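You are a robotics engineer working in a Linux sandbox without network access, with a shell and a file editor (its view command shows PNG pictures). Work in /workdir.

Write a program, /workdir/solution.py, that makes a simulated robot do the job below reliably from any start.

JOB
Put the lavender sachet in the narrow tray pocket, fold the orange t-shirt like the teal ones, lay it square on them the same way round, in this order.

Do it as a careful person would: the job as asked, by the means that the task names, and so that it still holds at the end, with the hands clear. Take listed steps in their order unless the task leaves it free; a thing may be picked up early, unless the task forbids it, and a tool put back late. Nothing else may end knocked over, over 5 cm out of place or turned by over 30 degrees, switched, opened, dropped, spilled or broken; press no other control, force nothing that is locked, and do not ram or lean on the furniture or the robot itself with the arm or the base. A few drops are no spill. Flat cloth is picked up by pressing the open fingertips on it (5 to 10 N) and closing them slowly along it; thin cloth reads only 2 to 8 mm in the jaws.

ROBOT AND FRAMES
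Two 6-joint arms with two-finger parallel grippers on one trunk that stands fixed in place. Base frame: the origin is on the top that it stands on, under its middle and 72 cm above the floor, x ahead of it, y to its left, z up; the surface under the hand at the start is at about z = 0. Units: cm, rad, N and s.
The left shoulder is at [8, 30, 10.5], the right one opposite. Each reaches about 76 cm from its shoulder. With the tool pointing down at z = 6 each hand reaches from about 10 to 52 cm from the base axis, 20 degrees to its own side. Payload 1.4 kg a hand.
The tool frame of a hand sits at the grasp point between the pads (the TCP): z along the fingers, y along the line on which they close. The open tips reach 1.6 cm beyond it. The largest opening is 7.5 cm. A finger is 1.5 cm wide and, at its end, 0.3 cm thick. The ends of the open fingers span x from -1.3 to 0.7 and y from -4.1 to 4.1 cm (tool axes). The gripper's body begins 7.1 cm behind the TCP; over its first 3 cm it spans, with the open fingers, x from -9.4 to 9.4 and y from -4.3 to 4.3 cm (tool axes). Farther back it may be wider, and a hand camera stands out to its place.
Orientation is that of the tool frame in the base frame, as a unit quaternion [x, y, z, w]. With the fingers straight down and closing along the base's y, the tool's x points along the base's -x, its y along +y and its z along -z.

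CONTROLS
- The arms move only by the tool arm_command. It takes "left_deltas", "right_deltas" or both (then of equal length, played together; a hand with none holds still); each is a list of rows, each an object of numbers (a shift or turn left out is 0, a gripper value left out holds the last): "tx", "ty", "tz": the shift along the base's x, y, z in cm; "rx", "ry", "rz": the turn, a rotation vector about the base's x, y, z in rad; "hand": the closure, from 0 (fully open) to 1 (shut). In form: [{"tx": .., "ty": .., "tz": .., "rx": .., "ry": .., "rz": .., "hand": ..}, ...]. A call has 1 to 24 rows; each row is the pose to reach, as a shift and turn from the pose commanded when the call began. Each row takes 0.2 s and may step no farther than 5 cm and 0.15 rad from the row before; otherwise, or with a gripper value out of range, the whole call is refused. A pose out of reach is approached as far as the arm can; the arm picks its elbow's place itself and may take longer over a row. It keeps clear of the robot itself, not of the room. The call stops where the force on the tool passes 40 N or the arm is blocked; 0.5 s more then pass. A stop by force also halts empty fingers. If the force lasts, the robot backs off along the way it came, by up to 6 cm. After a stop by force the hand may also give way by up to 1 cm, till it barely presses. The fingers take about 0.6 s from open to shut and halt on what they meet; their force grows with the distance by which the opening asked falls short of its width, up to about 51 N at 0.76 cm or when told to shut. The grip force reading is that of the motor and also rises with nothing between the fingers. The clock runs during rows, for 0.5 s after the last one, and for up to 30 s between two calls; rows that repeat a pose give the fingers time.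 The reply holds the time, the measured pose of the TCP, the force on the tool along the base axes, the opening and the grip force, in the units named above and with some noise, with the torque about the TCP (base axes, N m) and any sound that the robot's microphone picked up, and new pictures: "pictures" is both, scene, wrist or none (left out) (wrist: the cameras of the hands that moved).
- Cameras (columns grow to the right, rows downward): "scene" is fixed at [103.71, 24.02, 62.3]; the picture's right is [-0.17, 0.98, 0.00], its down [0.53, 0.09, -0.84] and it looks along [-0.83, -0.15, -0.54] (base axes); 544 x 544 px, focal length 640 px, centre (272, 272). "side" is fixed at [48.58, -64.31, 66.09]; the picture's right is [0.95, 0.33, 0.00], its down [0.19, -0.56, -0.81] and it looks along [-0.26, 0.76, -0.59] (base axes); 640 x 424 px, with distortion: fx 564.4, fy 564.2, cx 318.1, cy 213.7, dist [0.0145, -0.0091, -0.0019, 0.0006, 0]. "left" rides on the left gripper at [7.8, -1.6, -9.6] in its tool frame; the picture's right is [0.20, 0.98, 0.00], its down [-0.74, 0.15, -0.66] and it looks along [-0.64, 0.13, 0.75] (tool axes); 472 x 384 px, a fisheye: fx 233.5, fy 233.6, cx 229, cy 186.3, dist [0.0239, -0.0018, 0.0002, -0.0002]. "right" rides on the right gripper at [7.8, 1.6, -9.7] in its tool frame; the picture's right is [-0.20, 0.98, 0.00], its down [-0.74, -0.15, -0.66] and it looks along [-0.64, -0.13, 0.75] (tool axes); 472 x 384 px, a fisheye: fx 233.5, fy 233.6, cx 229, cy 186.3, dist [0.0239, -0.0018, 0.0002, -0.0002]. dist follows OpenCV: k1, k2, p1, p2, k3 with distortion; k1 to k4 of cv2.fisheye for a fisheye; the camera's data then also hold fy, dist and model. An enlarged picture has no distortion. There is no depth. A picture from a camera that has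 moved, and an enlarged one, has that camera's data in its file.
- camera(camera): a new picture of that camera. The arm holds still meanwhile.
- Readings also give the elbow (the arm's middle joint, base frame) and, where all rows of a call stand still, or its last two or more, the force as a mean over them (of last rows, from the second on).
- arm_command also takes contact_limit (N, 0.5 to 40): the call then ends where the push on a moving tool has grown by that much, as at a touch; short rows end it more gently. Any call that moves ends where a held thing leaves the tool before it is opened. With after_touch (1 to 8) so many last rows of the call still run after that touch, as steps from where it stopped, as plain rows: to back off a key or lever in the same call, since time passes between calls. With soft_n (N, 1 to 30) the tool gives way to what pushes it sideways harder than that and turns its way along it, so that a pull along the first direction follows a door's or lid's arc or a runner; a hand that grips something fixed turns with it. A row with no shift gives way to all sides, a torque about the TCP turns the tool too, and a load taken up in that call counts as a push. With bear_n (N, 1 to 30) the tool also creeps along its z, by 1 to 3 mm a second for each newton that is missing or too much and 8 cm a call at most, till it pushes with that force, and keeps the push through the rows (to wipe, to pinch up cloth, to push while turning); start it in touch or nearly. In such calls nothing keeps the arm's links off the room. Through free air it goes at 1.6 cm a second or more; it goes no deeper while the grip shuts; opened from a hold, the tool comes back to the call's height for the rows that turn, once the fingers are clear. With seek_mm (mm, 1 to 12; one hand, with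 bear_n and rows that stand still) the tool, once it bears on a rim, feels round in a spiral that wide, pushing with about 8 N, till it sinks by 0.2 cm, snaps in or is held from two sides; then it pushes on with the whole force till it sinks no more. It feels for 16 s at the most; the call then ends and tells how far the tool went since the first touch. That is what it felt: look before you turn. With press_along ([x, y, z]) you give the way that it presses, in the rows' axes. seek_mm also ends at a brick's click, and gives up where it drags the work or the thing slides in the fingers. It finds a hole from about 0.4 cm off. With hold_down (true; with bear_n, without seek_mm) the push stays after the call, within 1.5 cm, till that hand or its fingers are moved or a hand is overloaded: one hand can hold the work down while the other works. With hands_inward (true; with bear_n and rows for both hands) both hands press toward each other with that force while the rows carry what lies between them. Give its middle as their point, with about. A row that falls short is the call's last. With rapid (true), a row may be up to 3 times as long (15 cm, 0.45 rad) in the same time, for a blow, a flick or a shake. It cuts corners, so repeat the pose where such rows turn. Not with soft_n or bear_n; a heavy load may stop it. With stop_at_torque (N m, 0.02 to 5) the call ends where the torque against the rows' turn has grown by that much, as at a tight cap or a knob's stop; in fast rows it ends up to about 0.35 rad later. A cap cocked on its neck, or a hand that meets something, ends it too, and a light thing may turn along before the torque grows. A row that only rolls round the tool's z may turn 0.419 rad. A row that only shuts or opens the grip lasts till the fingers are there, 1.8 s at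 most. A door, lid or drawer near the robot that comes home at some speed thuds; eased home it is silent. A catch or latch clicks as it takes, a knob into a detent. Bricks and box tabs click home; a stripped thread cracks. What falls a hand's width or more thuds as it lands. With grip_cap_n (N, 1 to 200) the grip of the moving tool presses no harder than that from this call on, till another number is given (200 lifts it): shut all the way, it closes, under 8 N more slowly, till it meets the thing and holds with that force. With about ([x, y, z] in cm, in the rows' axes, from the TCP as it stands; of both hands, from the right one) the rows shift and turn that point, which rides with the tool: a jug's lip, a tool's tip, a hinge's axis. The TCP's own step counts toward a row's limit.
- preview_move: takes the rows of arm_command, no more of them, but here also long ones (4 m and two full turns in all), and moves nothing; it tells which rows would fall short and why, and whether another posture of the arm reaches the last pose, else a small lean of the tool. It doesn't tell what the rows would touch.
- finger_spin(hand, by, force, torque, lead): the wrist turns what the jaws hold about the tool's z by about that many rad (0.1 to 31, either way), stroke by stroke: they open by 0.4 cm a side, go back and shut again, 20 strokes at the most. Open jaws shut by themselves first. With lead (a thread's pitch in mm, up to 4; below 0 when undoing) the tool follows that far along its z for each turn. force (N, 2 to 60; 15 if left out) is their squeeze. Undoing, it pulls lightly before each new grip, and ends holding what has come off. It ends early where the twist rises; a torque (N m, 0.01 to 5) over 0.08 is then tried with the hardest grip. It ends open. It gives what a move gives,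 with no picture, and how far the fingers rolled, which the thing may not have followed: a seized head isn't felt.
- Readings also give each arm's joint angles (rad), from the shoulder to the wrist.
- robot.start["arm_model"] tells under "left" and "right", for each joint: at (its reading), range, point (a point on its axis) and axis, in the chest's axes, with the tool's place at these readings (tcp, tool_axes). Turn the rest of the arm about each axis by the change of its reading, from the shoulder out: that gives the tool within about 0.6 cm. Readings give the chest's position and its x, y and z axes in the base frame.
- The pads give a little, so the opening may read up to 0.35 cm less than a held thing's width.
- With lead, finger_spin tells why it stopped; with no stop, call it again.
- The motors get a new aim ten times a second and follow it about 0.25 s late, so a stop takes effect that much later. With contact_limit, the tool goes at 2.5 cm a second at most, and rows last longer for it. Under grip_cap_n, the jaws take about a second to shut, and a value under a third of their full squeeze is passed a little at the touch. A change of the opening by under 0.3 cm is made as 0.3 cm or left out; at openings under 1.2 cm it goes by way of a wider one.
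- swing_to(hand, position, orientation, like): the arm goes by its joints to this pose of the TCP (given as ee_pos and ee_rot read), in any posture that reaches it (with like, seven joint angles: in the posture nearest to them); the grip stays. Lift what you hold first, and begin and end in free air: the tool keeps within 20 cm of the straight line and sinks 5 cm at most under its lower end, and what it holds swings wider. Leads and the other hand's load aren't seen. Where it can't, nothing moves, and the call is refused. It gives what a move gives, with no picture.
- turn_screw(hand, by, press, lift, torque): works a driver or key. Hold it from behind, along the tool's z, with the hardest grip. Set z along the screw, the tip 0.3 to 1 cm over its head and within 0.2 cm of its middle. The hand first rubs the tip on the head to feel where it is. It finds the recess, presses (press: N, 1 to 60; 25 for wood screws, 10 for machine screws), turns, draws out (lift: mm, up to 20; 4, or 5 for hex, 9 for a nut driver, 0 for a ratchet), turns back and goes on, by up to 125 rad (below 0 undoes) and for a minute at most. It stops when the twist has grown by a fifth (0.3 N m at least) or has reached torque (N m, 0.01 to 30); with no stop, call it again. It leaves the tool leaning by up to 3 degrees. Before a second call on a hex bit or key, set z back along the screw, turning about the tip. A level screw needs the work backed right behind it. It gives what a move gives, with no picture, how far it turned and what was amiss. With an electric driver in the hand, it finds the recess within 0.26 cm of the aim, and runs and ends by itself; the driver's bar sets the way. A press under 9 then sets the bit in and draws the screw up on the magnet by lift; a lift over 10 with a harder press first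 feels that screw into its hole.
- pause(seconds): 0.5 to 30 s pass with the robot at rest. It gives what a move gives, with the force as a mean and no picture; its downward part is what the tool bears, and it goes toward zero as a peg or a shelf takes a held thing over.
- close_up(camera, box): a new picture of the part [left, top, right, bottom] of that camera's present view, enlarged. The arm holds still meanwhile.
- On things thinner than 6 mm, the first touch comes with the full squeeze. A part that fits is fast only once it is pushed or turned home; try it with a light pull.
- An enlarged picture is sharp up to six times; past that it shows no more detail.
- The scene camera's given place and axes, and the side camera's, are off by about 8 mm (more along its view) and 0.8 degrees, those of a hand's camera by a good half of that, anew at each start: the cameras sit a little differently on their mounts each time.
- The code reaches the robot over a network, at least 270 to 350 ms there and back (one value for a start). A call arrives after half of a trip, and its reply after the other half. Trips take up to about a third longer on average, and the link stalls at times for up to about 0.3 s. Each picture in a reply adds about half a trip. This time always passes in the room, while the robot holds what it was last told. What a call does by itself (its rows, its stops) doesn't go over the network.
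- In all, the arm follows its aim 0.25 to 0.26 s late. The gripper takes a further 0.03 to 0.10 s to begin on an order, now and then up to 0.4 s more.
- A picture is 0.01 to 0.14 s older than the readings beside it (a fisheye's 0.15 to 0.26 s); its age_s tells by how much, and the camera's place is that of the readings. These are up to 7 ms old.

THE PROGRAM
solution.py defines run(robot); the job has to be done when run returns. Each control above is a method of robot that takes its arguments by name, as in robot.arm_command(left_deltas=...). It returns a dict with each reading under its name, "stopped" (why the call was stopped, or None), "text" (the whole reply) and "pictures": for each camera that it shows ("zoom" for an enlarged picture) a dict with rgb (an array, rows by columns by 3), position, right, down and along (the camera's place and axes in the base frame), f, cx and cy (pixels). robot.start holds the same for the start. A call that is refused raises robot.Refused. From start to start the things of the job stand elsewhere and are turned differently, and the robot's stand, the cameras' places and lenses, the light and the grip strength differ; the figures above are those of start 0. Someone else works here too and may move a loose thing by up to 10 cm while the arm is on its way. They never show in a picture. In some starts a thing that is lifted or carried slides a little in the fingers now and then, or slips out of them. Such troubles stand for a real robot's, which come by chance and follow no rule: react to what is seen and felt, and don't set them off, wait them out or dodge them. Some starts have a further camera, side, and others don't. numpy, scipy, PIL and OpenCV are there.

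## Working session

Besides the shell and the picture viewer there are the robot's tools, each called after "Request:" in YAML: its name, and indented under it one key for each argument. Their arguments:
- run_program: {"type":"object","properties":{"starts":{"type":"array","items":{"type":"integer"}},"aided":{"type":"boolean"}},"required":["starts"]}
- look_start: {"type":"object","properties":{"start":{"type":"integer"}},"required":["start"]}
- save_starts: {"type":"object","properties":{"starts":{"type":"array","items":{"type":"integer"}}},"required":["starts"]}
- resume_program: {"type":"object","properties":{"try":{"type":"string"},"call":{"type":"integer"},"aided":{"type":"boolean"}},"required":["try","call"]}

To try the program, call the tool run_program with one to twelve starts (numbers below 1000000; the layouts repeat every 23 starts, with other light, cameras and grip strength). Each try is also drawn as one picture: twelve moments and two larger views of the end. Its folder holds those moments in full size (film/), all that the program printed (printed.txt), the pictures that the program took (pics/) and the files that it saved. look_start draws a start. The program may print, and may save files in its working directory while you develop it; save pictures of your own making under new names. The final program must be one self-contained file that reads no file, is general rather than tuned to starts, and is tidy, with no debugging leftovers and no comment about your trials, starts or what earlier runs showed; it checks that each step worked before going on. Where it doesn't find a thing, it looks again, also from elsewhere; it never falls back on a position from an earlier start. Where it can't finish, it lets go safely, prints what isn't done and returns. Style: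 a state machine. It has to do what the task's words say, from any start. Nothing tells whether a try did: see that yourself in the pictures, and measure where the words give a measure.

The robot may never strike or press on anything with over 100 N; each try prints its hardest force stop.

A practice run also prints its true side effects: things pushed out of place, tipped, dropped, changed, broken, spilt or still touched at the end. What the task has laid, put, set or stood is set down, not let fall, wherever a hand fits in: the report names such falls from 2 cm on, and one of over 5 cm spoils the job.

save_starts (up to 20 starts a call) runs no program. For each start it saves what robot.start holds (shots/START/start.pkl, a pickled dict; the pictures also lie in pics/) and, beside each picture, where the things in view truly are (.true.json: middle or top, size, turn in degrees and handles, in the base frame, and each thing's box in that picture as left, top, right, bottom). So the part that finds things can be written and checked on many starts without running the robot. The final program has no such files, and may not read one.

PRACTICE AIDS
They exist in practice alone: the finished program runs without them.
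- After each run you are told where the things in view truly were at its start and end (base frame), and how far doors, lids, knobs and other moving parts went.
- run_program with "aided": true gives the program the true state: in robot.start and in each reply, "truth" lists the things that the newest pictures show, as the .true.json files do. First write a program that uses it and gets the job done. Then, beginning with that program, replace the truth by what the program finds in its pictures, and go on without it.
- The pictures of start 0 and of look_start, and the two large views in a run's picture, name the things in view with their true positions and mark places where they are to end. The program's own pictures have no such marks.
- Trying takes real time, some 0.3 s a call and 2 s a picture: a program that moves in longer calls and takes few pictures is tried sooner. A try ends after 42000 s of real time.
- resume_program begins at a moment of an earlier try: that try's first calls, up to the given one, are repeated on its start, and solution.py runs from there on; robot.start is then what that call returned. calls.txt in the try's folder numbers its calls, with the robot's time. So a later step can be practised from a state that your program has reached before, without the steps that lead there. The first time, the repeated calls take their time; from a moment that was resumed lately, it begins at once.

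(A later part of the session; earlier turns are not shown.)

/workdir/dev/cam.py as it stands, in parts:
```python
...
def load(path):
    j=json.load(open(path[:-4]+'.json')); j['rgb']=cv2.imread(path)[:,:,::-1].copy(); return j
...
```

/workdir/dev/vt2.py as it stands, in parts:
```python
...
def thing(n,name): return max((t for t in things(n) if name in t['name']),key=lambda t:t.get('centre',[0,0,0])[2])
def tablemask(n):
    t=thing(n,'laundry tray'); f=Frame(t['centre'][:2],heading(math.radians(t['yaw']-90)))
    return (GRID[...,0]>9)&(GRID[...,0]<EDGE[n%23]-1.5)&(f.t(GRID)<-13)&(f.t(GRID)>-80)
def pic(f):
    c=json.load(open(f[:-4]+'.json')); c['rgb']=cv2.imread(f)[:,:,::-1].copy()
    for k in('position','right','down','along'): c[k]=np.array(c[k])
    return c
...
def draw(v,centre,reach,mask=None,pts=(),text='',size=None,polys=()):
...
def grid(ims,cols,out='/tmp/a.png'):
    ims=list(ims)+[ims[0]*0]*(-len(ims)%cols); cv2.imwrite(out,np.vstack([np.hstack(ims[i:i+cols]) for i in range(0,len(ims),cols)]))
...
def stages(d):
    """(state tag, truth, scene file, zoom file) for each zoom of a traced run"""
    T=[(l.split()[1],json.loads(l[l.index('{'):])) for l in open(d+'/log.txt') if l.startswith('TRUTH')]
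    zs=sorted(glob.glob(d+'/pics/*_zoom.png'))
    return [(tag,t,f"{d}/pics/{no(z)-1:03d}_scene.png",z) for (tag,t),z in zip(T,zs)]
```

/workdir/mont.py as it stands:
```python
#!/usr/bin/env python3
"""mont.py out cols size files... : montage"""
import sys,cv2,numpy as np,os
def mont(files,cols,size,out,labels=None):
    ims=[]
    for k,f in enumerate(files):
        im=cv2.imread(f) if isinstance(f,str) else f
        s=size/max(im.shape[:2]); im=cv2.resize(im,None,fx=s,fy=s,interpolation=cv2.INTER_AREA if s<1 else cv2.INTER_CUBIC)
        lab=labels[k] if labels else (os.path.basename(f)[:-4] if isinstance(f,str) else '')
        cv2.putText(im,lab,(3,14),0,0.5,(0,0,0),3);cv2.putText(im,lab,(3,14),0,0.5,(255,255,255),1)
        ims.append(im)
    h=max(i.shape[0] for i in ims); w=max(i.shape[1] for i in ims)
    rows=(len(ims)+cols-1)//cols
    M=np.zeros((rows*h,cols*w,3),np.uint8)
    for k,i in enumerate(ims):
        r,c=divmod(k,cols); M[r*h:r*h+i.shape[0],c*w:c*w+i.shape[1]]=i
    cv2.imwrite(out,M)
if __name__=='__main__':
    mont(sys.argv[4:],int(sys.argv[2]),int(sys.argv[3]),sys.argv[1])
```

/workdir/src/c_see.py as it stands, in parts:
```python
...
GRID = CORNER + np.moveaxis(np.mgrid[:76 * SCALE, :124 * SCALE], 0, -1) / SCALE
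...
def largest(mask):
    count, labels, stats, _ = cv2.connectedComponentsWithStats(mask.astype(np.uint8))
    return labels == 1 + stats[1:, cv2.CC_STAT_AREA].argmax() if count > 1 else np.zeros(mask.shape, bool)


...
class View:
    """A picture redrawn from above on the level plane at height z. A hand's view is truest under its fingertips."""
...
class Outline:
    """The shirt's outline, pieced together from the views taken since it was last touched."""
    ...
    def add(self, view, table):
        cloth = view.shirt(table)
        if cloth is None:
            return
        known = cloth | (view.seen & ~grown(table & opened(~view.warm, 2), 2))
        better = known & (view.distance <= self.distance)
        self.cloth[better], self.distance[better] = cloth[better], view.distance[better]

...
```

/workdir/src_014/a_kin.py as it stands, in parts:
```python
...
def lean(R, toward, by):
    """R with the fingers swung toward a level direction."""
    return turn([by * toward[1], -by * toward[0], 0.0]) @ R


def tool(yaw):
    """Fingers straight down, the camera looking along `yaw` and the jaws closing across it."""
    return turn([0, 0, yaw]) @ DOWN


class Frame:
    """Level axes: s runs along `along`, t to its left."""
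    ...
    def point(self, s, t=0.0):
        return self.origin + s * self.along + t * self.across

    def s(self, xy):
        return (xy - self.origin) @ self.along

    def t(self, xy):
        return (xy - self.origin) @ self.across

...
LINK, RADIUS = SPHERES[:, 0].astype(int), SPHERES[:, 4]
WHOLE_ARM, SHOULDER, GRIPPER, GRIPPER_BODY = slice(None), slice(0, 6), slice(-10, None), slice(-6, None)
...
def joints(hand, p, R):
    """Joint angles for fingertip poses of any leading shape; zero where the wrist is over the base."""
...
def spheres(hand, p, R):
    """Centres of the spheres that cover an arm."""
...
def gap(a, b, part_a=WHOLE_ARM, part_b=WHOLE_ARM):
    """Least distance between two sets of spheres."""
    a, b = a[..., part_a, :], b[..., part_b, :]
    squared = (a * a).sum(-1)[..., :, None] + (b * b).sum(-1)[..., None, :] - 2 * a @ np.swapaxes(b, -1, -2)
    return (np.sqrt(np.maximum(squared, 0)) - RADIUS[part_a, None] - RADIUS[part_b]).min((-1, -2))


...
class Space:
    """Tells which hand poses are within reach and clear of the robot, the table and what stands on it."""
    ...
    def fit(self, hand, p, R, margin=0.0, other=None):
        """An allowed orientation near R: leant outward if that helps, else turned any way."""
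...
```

View /tmp/a.png

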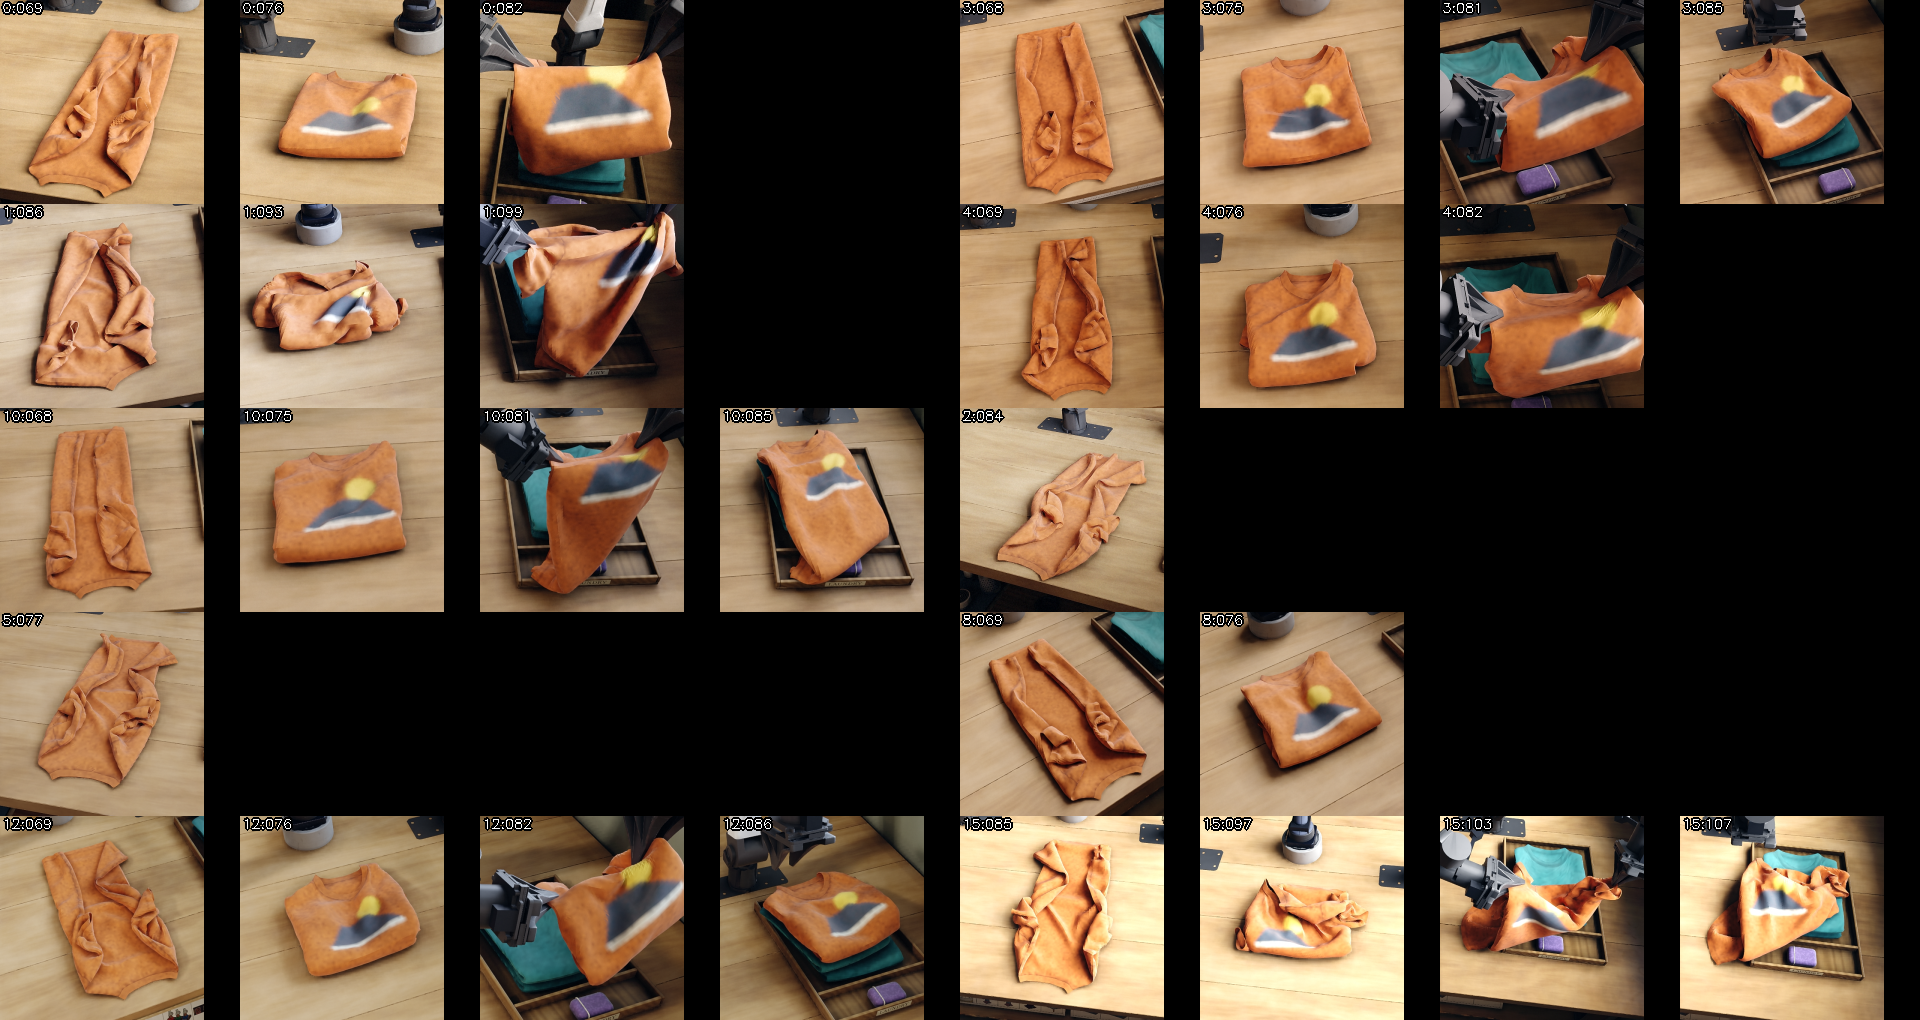

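```bash
cd /workdir && ls runs/015_start3/film runs/015_start3/pics | tr '\n' ' ' | cut -c1-400; echo; for n in 4 10 12 1; do echo == $n; grep -v '^TRUTH\|^END' runs/015_start$n/log.txt | sed -n '/STATE stack/,$p' | cut -c1-200 | grep -E '^\[|VERD|GRIP' | sed -n '3,9p;$p'; done; grep FAULT runs/015_start0/log.txt | head -1 | cut -c300-; python mont.py /tmp/a.png 3 560 runs/015_start3/pics/081_zoom.png runs/015_start3/pics/085_zoom.png runs/015_start3/pics/087_left.png runs/015_start12/pics/082_zoom.png runs/015_start12/pics/086_zoom.png runs/015_start12/pics/088_left.png; ls runs/015_start14 runs/015_start20; tail -3 runs/015_start14/log.txt | cut -c1-200; tail -3 runs/015_start20/log.txt | cut -c1-200
```

```text
runs/015_start3/film: 00_0s.png 01_12s.png 02_32s.png 03_51s.png 04_73s.png 05_90s.png 06_99s.png 07_126s.png 08_148s.png 09_173s.png 10_198s.png 11_218s.png  runs/015_start3/pics: 000_left.json 000_left.png 000_right.json 000_right.png 000_scene.json 000_scene.png 000_side.json 000_side.png 001_scene.json 001_scene.png 002_left.json 002_left.png 003_left.json 003_left.png 005_scene.json 005_scene

== 4
  GRIP left [19.0, 4.6] moved [-0.0, 0.2]  yaw 2 z [0.01, -0.2, -0.98]
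  GRIP right [19.5, -14.6] moved [0.0, -0.4]  yaw 2 z [-0.01, 0.2, -0.98]
[198.0 real 111] n16 gap6.0 l cmd[19.1, 1.4, -0.2] at[19.5, 0.7, 0.5] Fz3.3 w0.64 r cmd[19.4, -11.4, -0.2] at[19.6, -10.9, 0.6] Fz5.6 w0.61 
[203.7 real 214] n24 gap8.4 l cmd[40.8, 37.2, 23.5] at[40.6, 36.6, 23.6] Fz-1.1 w0.61 r cmd[41.2, 23.8, 23.5] at[40.8, 23.6, 24.1] Fz0.9 w0.48 
[205.3 real 73] n4 gap10.5 l cmd[40.8, 37.2, 22.5] at[40.7, 36.6, 23.0] Fz-0.2 w0.61 r cmd[41.2, 23.8, 22.5] at[41.0, 23.7, 22.9] Fz-2.0 w0.48 scene
[209.6 real 161] n14 gap9.5 l cmd[24.1, 36.7, 5.5] at[24.6, 36.2, 6.2] Fz3.8 w0.61 r cmd[24.5, 23.3, 5.5] at[25.1, 24.1, 6.1] Fz1.9 w0.48 
[212.5 real 118] n12 gap10.3 l cmd[23.9, 43.2, 13.5] at[23.0, 39.9, 7.3] Fz-0.8 w3.26 r cmd[24.7, 16.8, 13.5] at[24.7, 18.0, 8.8] Fz1.7 w3.2 
VERDICT s [-13.4, -8.3, 12.7, 4.5] t [5.8, -10.1, -6.2, 13.4] top 10.4 neck [-11.8, 0.8, 4.8] own [[7.8, -0.3, 4.9], [-1.0, 6.5, 6.5], [2.2, 9.1, 5.7], [-0.2, -9.6, 2.6]]
== 10
  GRIP left [24.6, -1.4] moved [0.0, -0.2]  yaw 4 z [0.01, -0.1, -1.0]
  GRIP right [25.9, -19.5] moved [-0.0, 0.6]  yaw 4 z [-0.01, 0.1, -1.0]
[207.1 real 137] n16 gap3.6 l cmd[24.9, -5.0, -0.2] at[25.3, -5.8, 1.1] Fz6.6 w0.73 r cmd[25.7, -15.9, -0.2] at[25.8, -15.5, 1.2] Fz12.0 w0.66 
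[212.9 real 248] n24 gap6.4 l cmd[44.2, 30.5, 22.8] at[44.0, 30.5, 22.8] Fz-2.4 w0.49 r cmd[43.7, 19.0, 22.8] at[43.7, 18.7, 23.1] Fz-4.0 w0.4 
[214.5 real 78] n3 gap8.6 l cmd[44.2, 30.5, 22.3] at[44.0, 30.4, 22.7] Fz2.7 w0.49 r cmd[43.7, 19.0, 22.3] at[43.7, 18.7, 23.0] Fz0.8 w0.4 scene
[219.0 real 190] n14 gap7.7 l cmd[27.7, 31.3, 5.5] at[28.2, 31.2, 5.8] Fz3.3 w0.49 r cmd[27.2, 19.8, 5.5] at[28.3, 20.5, 7.0] Fz5.1 w0.4 
[222.1 real 96] n11 gap8.4 l cmd[28.0, 37.8, 13.5] at[27.8, 37.7, 13.0] Fz-3.0 w3.2 r cmd[26.8, 13.3, 13.5] at[26.7, 13.4, 12.8] Fz-3.9 w3.23 
VERDICT s [-12.5, -9.1, 20.6, 14.9] t [8.1, -8.8, -8.6, 10.0] top 8.3 neck [-11.3, 2.0, 4.9] own [[15.1, -6.0, 2.9], [13.6, -3.4, 4.3], [-2.7, 7.1, 4.8], [-2.2, -6.9, 5.2]]
== 12
  GRIP left [20.1, 11.0] moved [0.0, -0.2]  yaw 3 z [0.01, -0.2, -0.98]
  GRIP right [21.0, -8.0] moved [-0.1, 1.3]  yaw 3 z [-0.01, 0.2, -0.98]
[216.8 real 107] n16 gap5.9 l cmd[20.2, 7.8, -0.2] at[20.5, 7.1, 0.7] Fz5.2 w0.83 r cmd[20.8, -4.8, -0.2] at[21.0, -3.9, 0.9] Fz7.1 w0.7 
[222.7 real 211] n24 gap8.3 l cmd[40.3, 47.3, 24.3] at[39.9, 46.8, 24.2] Fz-5.5 w0.75 r cmd[39.9, 34.1, 24.3] at[39.9, 34.0, 24.6] Fz-3.4 w0.65 
[224.5 real 53] n5 gap10.5 l cmd[40.3, 47.3, 22.8] at[40.1, 47.1, 23.2] Fz1.1 w0.75 r cmd[39.9, 34.1, 22.8] at[39.8, 34.0, 23.7] Fz-0.6 w0.65 scene
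[229.0 real 110] n15 gap1.7 l cmd[23.3, 47.7, 5.5] at[23.8, 47.8, 6.1] Fz3.7 w0.75 r cmd[22.9, 34.5, 5.5] at[23.5, 34.9, 7.1] Fz2.1 w0.6 
[232.0 real 70] n11 gap1.9 l cmd[23.4, 54.2, 13.5] at[23.2, 53.8, 13.1] Fz-3.1 w3.17 r cmd[22.7, 28.0, 13.5] at[22.7, 28.2, 12.2] Fz-4.1 w3.17 
VERDICT s [-9.6, -8.3, 10.1, 10.2] t [10.0, -8.4, -8.1, 10.0] top 9.9 neck [-10.6, 2.6, 4.9] own [[-7.9, -2.7, 5.6], [-0.9, 10.9, 6.5], [3.3, 8.1, 5.6], [1.5, -3.4, 5.6]]
== 1
  GRIP left [21.6, 11.2] moved [0.0, 0.3]  yaw -2 z [-0.01, -0.31, -0.95]
  GRIP right [20.6, -12.6] moved [0.0, 0.0]  yaw -2 z [0.01, 0.31, -0.95]
[239.9 real 109] n16 gap11.8 l cmd[21.5, 8.0, -0.2] at[21.7, 8.0, 0.4] Fz4.1 w0.53 r cmd[20.8, -9.4, -0.2] at[20.9, -9.5, 0.5] Fz5.8 w0.25 
[245.6 real 164] n24 gap12.7 l cmd[39.4, 43.8, 22.6] at[38.9, 43.5, 22.6] Fz-1.2 w0.5 r cmd[38.3, 25.8, 22.6] at[38.2, 25.5, 23.1] Fz-0.5 w0.25 
[247.2 real 42] n4 gap14.5 l cmd[39.4, 43.8, 21.6] at[39.1, 43.6, 21.8] Fz3.4 w0.5 r cmd[38.3, 25.8, 21.6] at[38.3, 25.5, 22.5] Fz-0.1 w0.25 scene
[251.5 real 92] n14 gap6.0 l cmd[23.6, 44.8, 5.5] at[24.1, 44.5, 5.9] Fz1.1 w0.5 r cmd[22.5, 26.8, 5.5] at[23.0, 27.0, 5.5] Fz1.6 w0.25 
[254.5 real 63] n11 gap6.4 l cmd[24.1, 51.3, 13.5] at[22.4, 46.0, 8.9] Fz2.9 w3.19 r cmd[22.1, 20.3, 13.5] at[22.3, 21.0, 10.1] Fz2.6 w3.22 
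VERDICT s [-10.6, -0.7, 21.4, 5.1] t [8.0, -13.1, -2.0, 16.6] top 8.1 neck [-6.9, 4.1, 6.8] own [[14.0, -4.1, 3.1], [6.9, 2.1, 5.9], [7.3, 13.1, 2.0], [-0.1, -10.4, 3.7]]
rce: 0.1 left_joint angles: [-0.754, 0.311, 0.0, 1.796, 1.501, 1.112, -0.929] left_elbow: [13.3, 36.87, 35
runs/015_start14:
log.txt
pics
printed.txt
solution.py

runs/015_start20:
log.txt
pics
printed.txt
solution.py
STATE take_first_sleeve
[43.4 real 21] n23 gap3.5 l cmd[31.2, -5.4, 4.8] at[31.2, -5.4, 5.7] Fz1.3 w4.14 left
  GRIP left [32.1, -4.3] moved [1.4, -0.3] corner2 scene_err [-2.1, 1.5] wrist_err [-0.6, 1.2] yaw -160 z [0.0, 0.0, -1.0]
STATE take_first_sleeve
[44.1 real 19] n22 gap5.4 l cmd[29.4, -1.3, 4.8] at[29.4, -1.2, 5.4] Fz1.4 w3.89 left
  GRIP left [28.1, -1.7] moved [-0.6, -1.7] corner2 scene_err [-0.3, 1.5] wrist_err [-0.9, -0.2] yaw -152 z [0.0, 0.0, -1.0]
```

View /tmp/a.png

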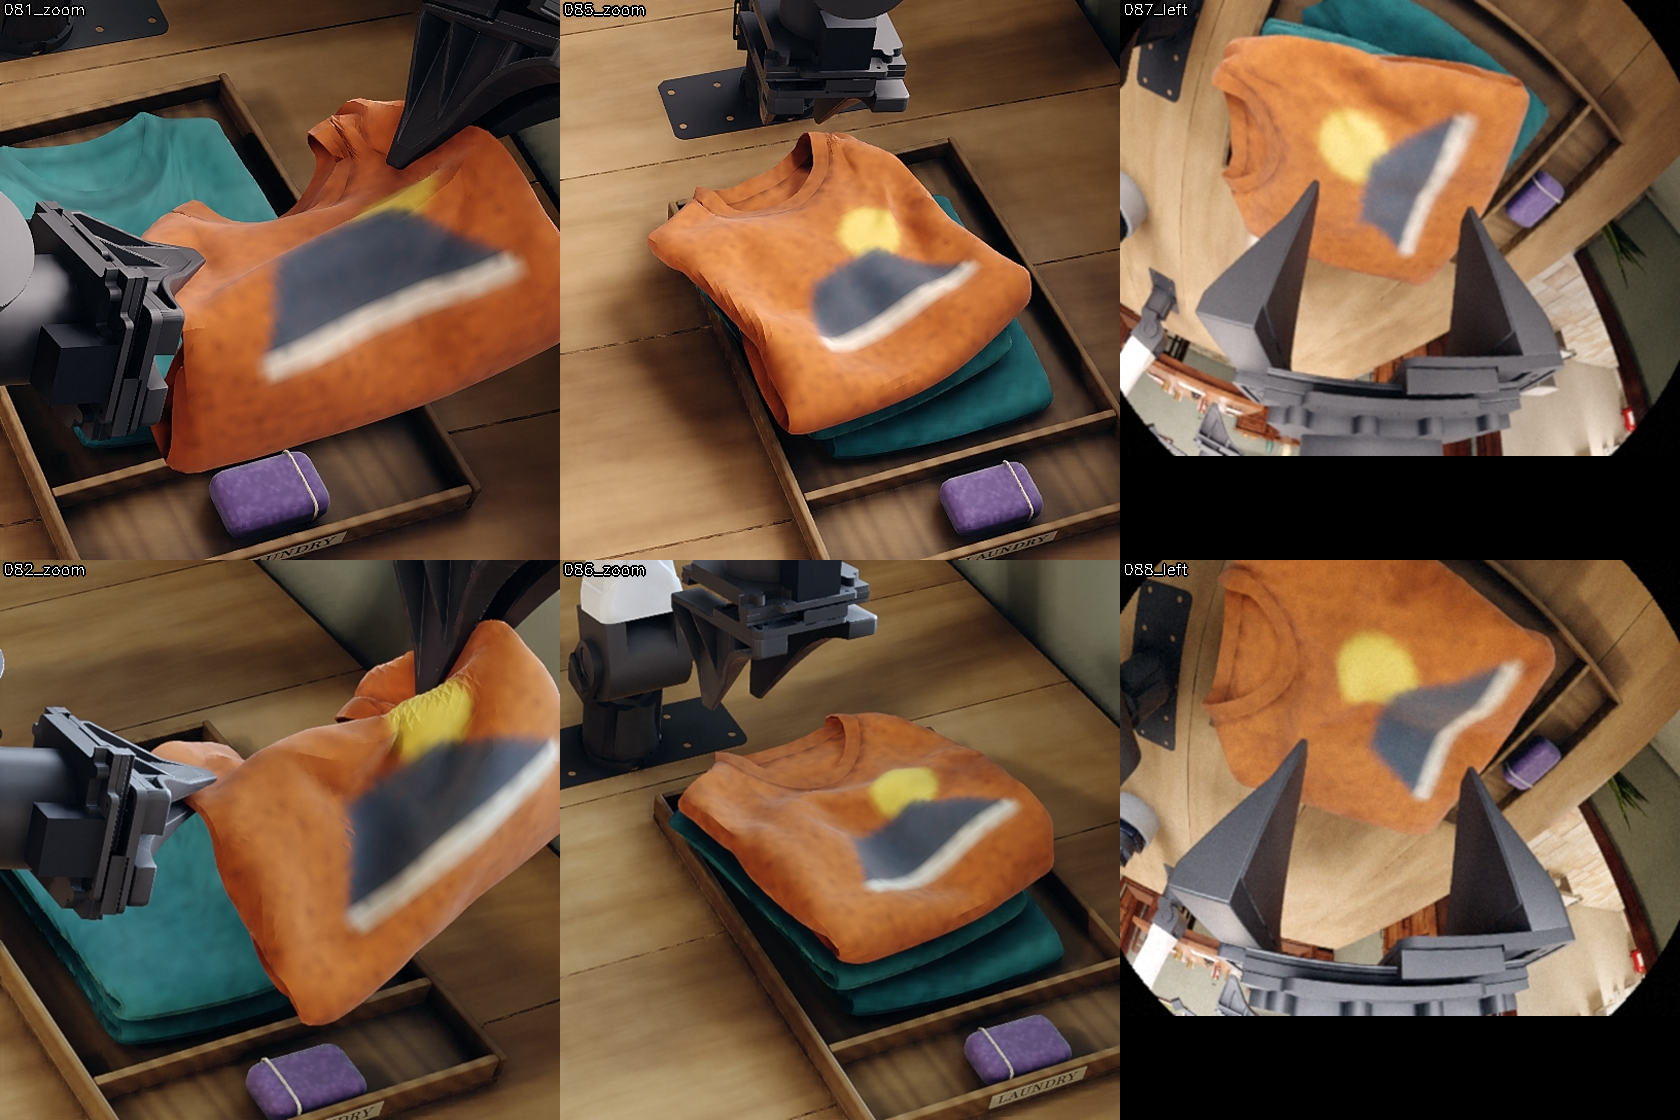

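```bash
cd /workdir && tail -12 runs/015_start0/calls.txt | cut -c1-300 | head -5; for n in 0 1 4; do grep FAULT runs/015_start$n/log.txt | head -1 | grep -o 'left_ee_pos.*' | cut -c1-330; done; python - <<'E'
exec(open('/workdir/dev/vt2.py').read())
import pickle
st=pickle.load(open('shots/0/start.pkl','rb'))
for j in st['arm_model']['left'] if isinstance(st['arm_model']['left'],list) else st['arm_model']['left'].get('joints',[]): print(j)
R=Rotation.from_quat([0.031, 0.948, -0.315, 0.015]).as_matrix(); p=np.array([24.28, 41.38, 8.17])+1.6*R[:,2]
print(joints('left',p,R).round(3), R[:,2])
sp=Space()
for y,z in ((37.4,5.5),(38.9,6.2),(40.4,6.1),(42.4,6.0),(43,8),(43.9,13.5)):
    q=np.array([25,y,z]); R0=lean(tool(0),[0,-1],0.65); Rf=sp.fit('left',q,R0,0.02); c=spheres('left',q,Rf)
    print(y,z,joints('left',q,R0).round(2),joints('left',q,Rf).round(2),Rf[:,2].round(2),'gap to forearm',gap(c,c,GRIPPER,slice(8,14)).round(1),'wrist',gap(c,c,slice(-2,None),slice(14,17)).round(1))
E
python mont.py /tmp/a.png 3 520 runs/015_start0/film/11*.png runs/015_start4/film/11*.png runs/015_start1/film/11*.png
```

```text
64 218.3 s arm_command
65 218.9 s close_up
66 223.0 s arm_command
67 225.9 s arm_command
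68 227.6 s arm_command
left_ee_pos: [24.28, 41.38, 8.17] left_ee_rot: [0.031, 0.948, -0.315, 0.015] left_force: [0.8, 0.2, -1.0] left_ft_torque: [-0.04, -0.05, 0.01] left_grip_width: 3.24 left_gripper_force: 0.1 left_joint angles: [-0.754, 0.311, 0.0, 1.796, 1.501, 1.112, -0.929] left_elbow: [13.3, 36.87, 35
left_ee_pos: [22.3, 46.86, 10.23] left_ee_rot: [0.078, 0.961, -0.259, 0.063] left_force: [-2.2, -0.7, 2.9] left_ft_torque: [0.03, -0.12, 0.03] left_grip_width: 3.19 left_gripper_force: 0.1 left_joint angles: [-0.909, 0.278, 0.0, 1.686, 1.566, 1.187, -1.147] left_elbow: [11.7, 37.29, 35
left_ee_pos: [22.96, 40.91, 8.61] left_ee_rot: [0.012, 0.948, -0.316, 0.026] left_force: [0.4, -0.8, -0.8] left_ft_torque: [0.01, -0.01, 0.0] left_grip_width: 3.26 left_gripper_force: 0.1 left_joint angles: [-0.791, 0.25, 0.0, 1.857, 1.497, 1.101, -0.927] left_elbow: [12.0, 35.99, 36.1
[ 0.753  0.311  1.555  1.502 -0.459  0.929] [ 0.00891789 -0.59869985 -0.80092382]
37.4 5.5 [ 0.67  0.29  1.66  1.4  -0.5   0.78] [ 0.67  0.29  1.66  1.4  -0.5   0.78] [ 0.   -0.61 -0.8 ] gap to forearm 8.5 wrist 8.8
38.9 6.2 [ 0.71  0.32  1.59  1.46 -0.48  0.82] [ 0.71  0.32  1.59  1.46 -0.48  0.82] [ 0.   -0.61 -0.8 ] gap to forearm 8.6 wrist 8.7
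40.4 6.1 [ 0.74  0.36  1.54  1.48 -0.46  0.86] [ 0.74  0.34  1.56  1.46 -0.47  0.86] [ 0.02 -0.6  -0.8 ] gap to forearm 8.7 wrist 8.6
42.4 6.0 [ 0.79  0.41  1.47  1.52 -0.44  0.9 ] [ 0.79  0.35  1.52  1.46 -0.45  0.91] [ 0.05 -0.57 -0.82] gap to forearm 8.8 wrist 8.5
43 8 [ 0.8   0.41  1.39  1.6  -0.44  0.91] [ 0.82  0.23  1.53  1.45 -0.47  0.95] [ 0.14 -0.51 -0.85] gap to forearm 8.7 wrist 8.4
43.9 13.5 [ 0.82  0.41  1.17  1.83 -0.43  0.93] [ 0.87 -0.02  1.53  1.45 -0.51  1.02] [ 0.34 -0.35 -0.87] gap to forearm 8.5 wrist 8.3
```

View /tmp/a.png

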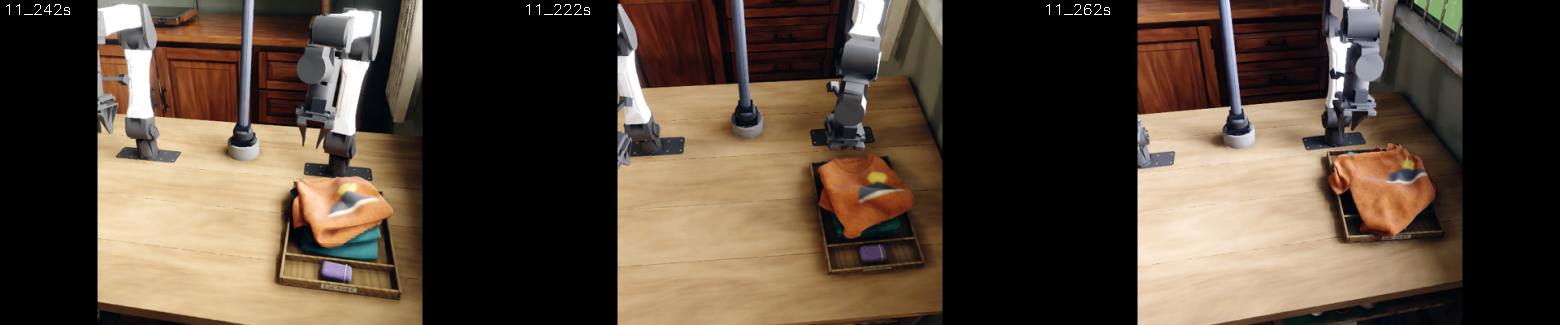

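```bash
cd /workdir && cat > /tmp/p.py <<'E'
exec(open('/workdir/dev/vt2.py').read())
for n,pos,q in ((0,[24.28, 41.38, 8.17],[0.031, 0.948, -0.315, 0.015]),(0,[23.57, 40.59, 8.79],[0.045, 0.952, -0.299, 0.04]),(1,[22.3, 46.86, 10.23],[0.078, 0.961, -0.259, 0.063]),(4,[22.96, 40.91, 8.61],[0.012, 0.948, -0.316, 0.026])):
    R=Rotation.from_quat(q).as_matrix(); c=spheres('left',np.array(pos)+1.6*R[:,2],R); y=c[:,1]+RADIUS; i=y.argmax()
    print(n,'max y',y.max().round(1),'sphere',i,c[i].round(1),'minus tray',(y.max()-thing(n,'laundry tray')['centre'][1]).round(1))
sp=Space()
for n,p in ((3,[24.2,40,6]),(10,[28,36.3,6]),(12,[23.4,52.7,6])):
    R=sp.fit('left',np.array(p,float),lean(tool(0),[0,-1],.65),.02); c=spheres('left',np.array(p,float),R); print(n,'free',((c[:,1]+RADIUS).max()-thing(n,'laundry tray')['centre'][1]).round(1))
ims=[]
for n in (0,3,8,10,4,12):
    S=stages(f'runs/015_start{n}'); flat=[s for s in S if s[0]=='check_flat'][-1]; strip=[s for s in S if s[0]=='fold_sides'][-1]; pack=[s for s in S if s[0]=='stack'][0]
    oc=np.array(flat[1]['own_corners']); f=Frame(oc[:2,:2].mean(0),np.array(flat[1]['neck'][:2])-oc[:2,:2].mean(0))
    for st,z in ((strip,1.0),(pack,1.8)):
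        v=View(pic(st[3]),z); o=Outline(); o.add(View(pic(st[2]),z),tablemask(n)); P=GRID[largest(o.cloth)]; s,t=f.s(P),f.t(P)
        w=[round(float(np.ptp(t[abs(s-k)<.5])),1) if (abs(s-k)<.5).any() else 0 for k in ((2,6,10,14,18,22,26,30,34,38) if st is strip else (1,4,8,12,16,19))]
        C=np.array(st[1]['corners'])[:,:2]; print(n,st[0],w,'true s',f.s(C).round(1),'t',f.t(C).round(1),'neck',np.round([f.s(np.array(st[1]['neck'][:2])),f.t(np.array(st[1]['neck'][:2]))],1),'top',st[1]['top_z'])
        ims.append(draw(v,f.point(21 if st is strip else 10),25 if st is strip else 16,None,[(p,(0,255,0)) for p in C],text=f'{n}',size=390))
grid(ims,4)
E
python /tmp/p.py; for n in 2 5; do grep -E 'MEASURE|GRIP' runs/015_start$n/log.txt | sed -n '5,18p' | cut -c1-110; done
```

```text
0 max y 59.2 sphere 16 [34.  56.2 17.7] minus tray 29.2
0 max y 58.1 sphere 16 [32.7 55.1 19.3] minus tray 28.1
1 max y 63.9 sphere 16 [30.1 60.9 21.8] minus tray 28.1
4 max y 59.2 sphere 16 [32.  56.2 18.2] minus tray 28.8
3 free 28.8
10 free 29.4
12 free 29.3
0 fold_sides [14.8, 16.2, 16.6, 16.8, 17.2, 17.4, 17.4, 18.0, 18.0, 17.8] true s [-1.1 -0.6 40.2 39.8] t [ 7.1 -9.  -8.   8.9] neck [40.9 -0. ] top 5.0
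0 stack [17.2, 18.6, 19.4, 19.2, 20.0, 19.2] true s [-2.9 -0.4 18.6 17. ] t [  5.5 -11.2  -9.5   8.8] neck [-2.3 -3.1] top 4.0
3 fold_sides [17.2, 17.8, 18.6, 19.0, 19.0, 19.2, 18.6, 18.8, 18.6, 18.2] true s [-0.7 -1.2 39.1 40.1] t [  8.6  -8.8 -10.9   7.4] neck [40.5 -0.2] top 4.4
3 stack [18.0, 18.4, 18.6, 18.8, 19.8, 19.8] true s [-1.5 17.5 18.2 -1.9] t [-10.2 -11.6   8.9   7.4] neck [-2.2  0.8] top 3.8
8 fold_sides [17.8, 18.8, 19.8, 19.6, 20.0, 20.2, 19.8, 20.0, 19.8, 19.0] true s [-1.  -1.  38.9 40.6] t [  8.1  -8.2 -10.3   7.7] neck [40.7 -0.2] top 3.7
8 stack [19.4, 19.0, 19.2, 19.4, 20.6, 18.4] true s [-1.9 17.9 19.4 -0.3] t [ -9.  -11.    9.1   9.8] neck [-2.2  1.7] top 3.8
10 fold_sides [17.4, 18.0, 18.0, 18.2, 18.0, 18.2, 18.8, 20.2, 19.8, 19.2] true s [-1.  -1.2 38.2 38.3] t [ 6.7 -9.8 -9.4  9.5] neck [39.7  1. ] top 4.2
10 stack [19.2, 19.6, 19.4, 18.6, 19.2, 6.6] true s [-2.1 -0.1 18.6 18. ] t [  7.6 -10.8  -9.6   8.1] neck [-2.7  0.2] top 4.0
4 fold_sides [14.2, 15.0, 15.4, 15.2, 16.6, 17.4, 18.0, 18.8, 19.2, 19.4] true s [-1.3 36.3 40.6 -1.9] t [ -8.6 -11.3   5.6   5.5] neck [39.2  0.1] top 5.5
4 stack [14.2, 18.4, 19.2, 20.6, 19.8, 18.2] true s [-5.2 -1.3 17.2 14.7] t [  4.4 -11.  -10.2   9.2] neck [-3.4  0.2] top 4.3
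12 fold_sides [18.8, 20.4, 17.7, 17.7, 21.6, 21.5, 20.5, 21.1, 20.9, 18.8] true s [-0.9 -1.1 36.5 40.8] t [  6.7 -10.1 -11.4   5.9] neck [39.3  0.5] top 4.7
12 stack [19.6, 21.4, 21.3, 20.9, 20.5, 18.4] true s [-2.1 -0.4 17.6 17.4] t [  7.2 -10.6 -11.4   7.5] neck [-2.8  0.6] top 4.9
  MEASURE hem [17.4, -14.3] dir -1.2 len 42.7 width 29.1 area 1430 neck s,t [41.7, 0.5]
  GRIP left [31.7, 1.6] moved [-0.0, -0.7]  yaw -1 z [-0.0, -0.0, -1.0]
  GRIP left [47.7, 0.4] moved [-0.0, -0.4]  yaw -1 z [0.3, -0.01, -0.96]
  GRIP right [31.1, -29.6] moved [0.0, 0.8]  yaw -1 z [-0.0, 0.0, -1.0]
  GRIP right [20.7, -24.8] moved [0.0, 1.0]  yaw -8 z [-0.0, -0.0, -1.0]
  GRIP right [47.0, -31.1] moved [0.0, 1.8]  yaw -1 z [-0.0, -0.0, -1.0]
  GRIP right [47.1, -25.4] moved [0.1, 3.2]  yaw -1 z [-0.0, 0.0, -1.0]
  MEASURE hem [17.2, -14.5] dir -0.1 len 42.7 width 14.2 area 811 neck s,t [41.3, -1.0]
  GRIP left [56.0, -7.1] moved [-1.7, 0.0]  yaw -67 z [0.28, -0.66, -0.7]
  GRIP right [57.7, -21.9] moved [0.0, 0.0]  yaw 67 z [0.19, 0.44, -0.88]
  GRIP right [58.2, -21.9] moved [0.5, -0.0]  yaw 67 z [0.19, 0.44, -0.88]
  GRIP right [58.6, -21.9] moved [0.4, -0.0]  yaw 67 z [0.19, 0.44, -0.88]
  MEASURE hem [18.6, -14.4] dir -2.3 len 42.7 width 15.8 area 861 neck s,t [41.9, 1.1]
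  GRIP left [59.8, -8.7] moved [0.5, -0.0]  yaw -55 z [0.41, -0.59, -0.7]
  MEASURE hem [19.1, -7.5] dir 2.0 len 42.8 width 27.4 area 1311 neck s,t [42.1, 0.6]
  GRIP left [32.6, 8.6] moved [0.0, -0.1]  yaw 2 z [-0.0, -0.0, -1.0]
  GRIP left [48.5, 9.6] moved [-0.0, 0.2]  yaw 2 z [0.2, 0.01, -0.98]
  GRIP right [33.6, -22.6] moved [0.0, -1.0]  yaw 2 z [-0.0, -0.0, -1.0]
  GRIP right [22.9, -16.9] moved [-0.0, 1.4]  yaw 2 z [-0.0, 0.0, -1.0]
  GRIP right [49.6, -22.2] moved [0.0, -0.8]  yaw 2 z [0.1, 0.0, -1.0]
  MEASURE hem [21.6, -7.0] dir -4.4 len 39.2 width 18.0 area 719 neck s,t [38.2, 4.1]
  GRIP left [60.5, -2.6] moved [1.6, -0.1]  yaw -72 z [0.23, -0.68, -0.7]
  GRIP right [57.8, -17.3] moved [0.0, 0.0]  yaw 63 z [0.22, 0.43, -0.88]
  GRIP right [57.8, -17.3] moved [0.0, 0.0]  yaw 63 z [0.22, 0.43, -0.88]
  GRIP right [57.8, -17.3] moved [0.0, 0.0]  yaw 63 z [0.22, 0.43, -0.88]
  MEASURE hem [22.5, -6.2] dir -5.7 len 39.9 width 17.6 area 718 neck s,t [39.0, 5.0]
  GRIP left [61.7, -2.7] moved [1.0, -0.1]  yaw -66 z [0.29, -0.66, -0.7]
  GRIP right [59.2, -17.3] moved [0.0, 0.0]  yaw 61 z [0.23, 0.42, -0.88]
```

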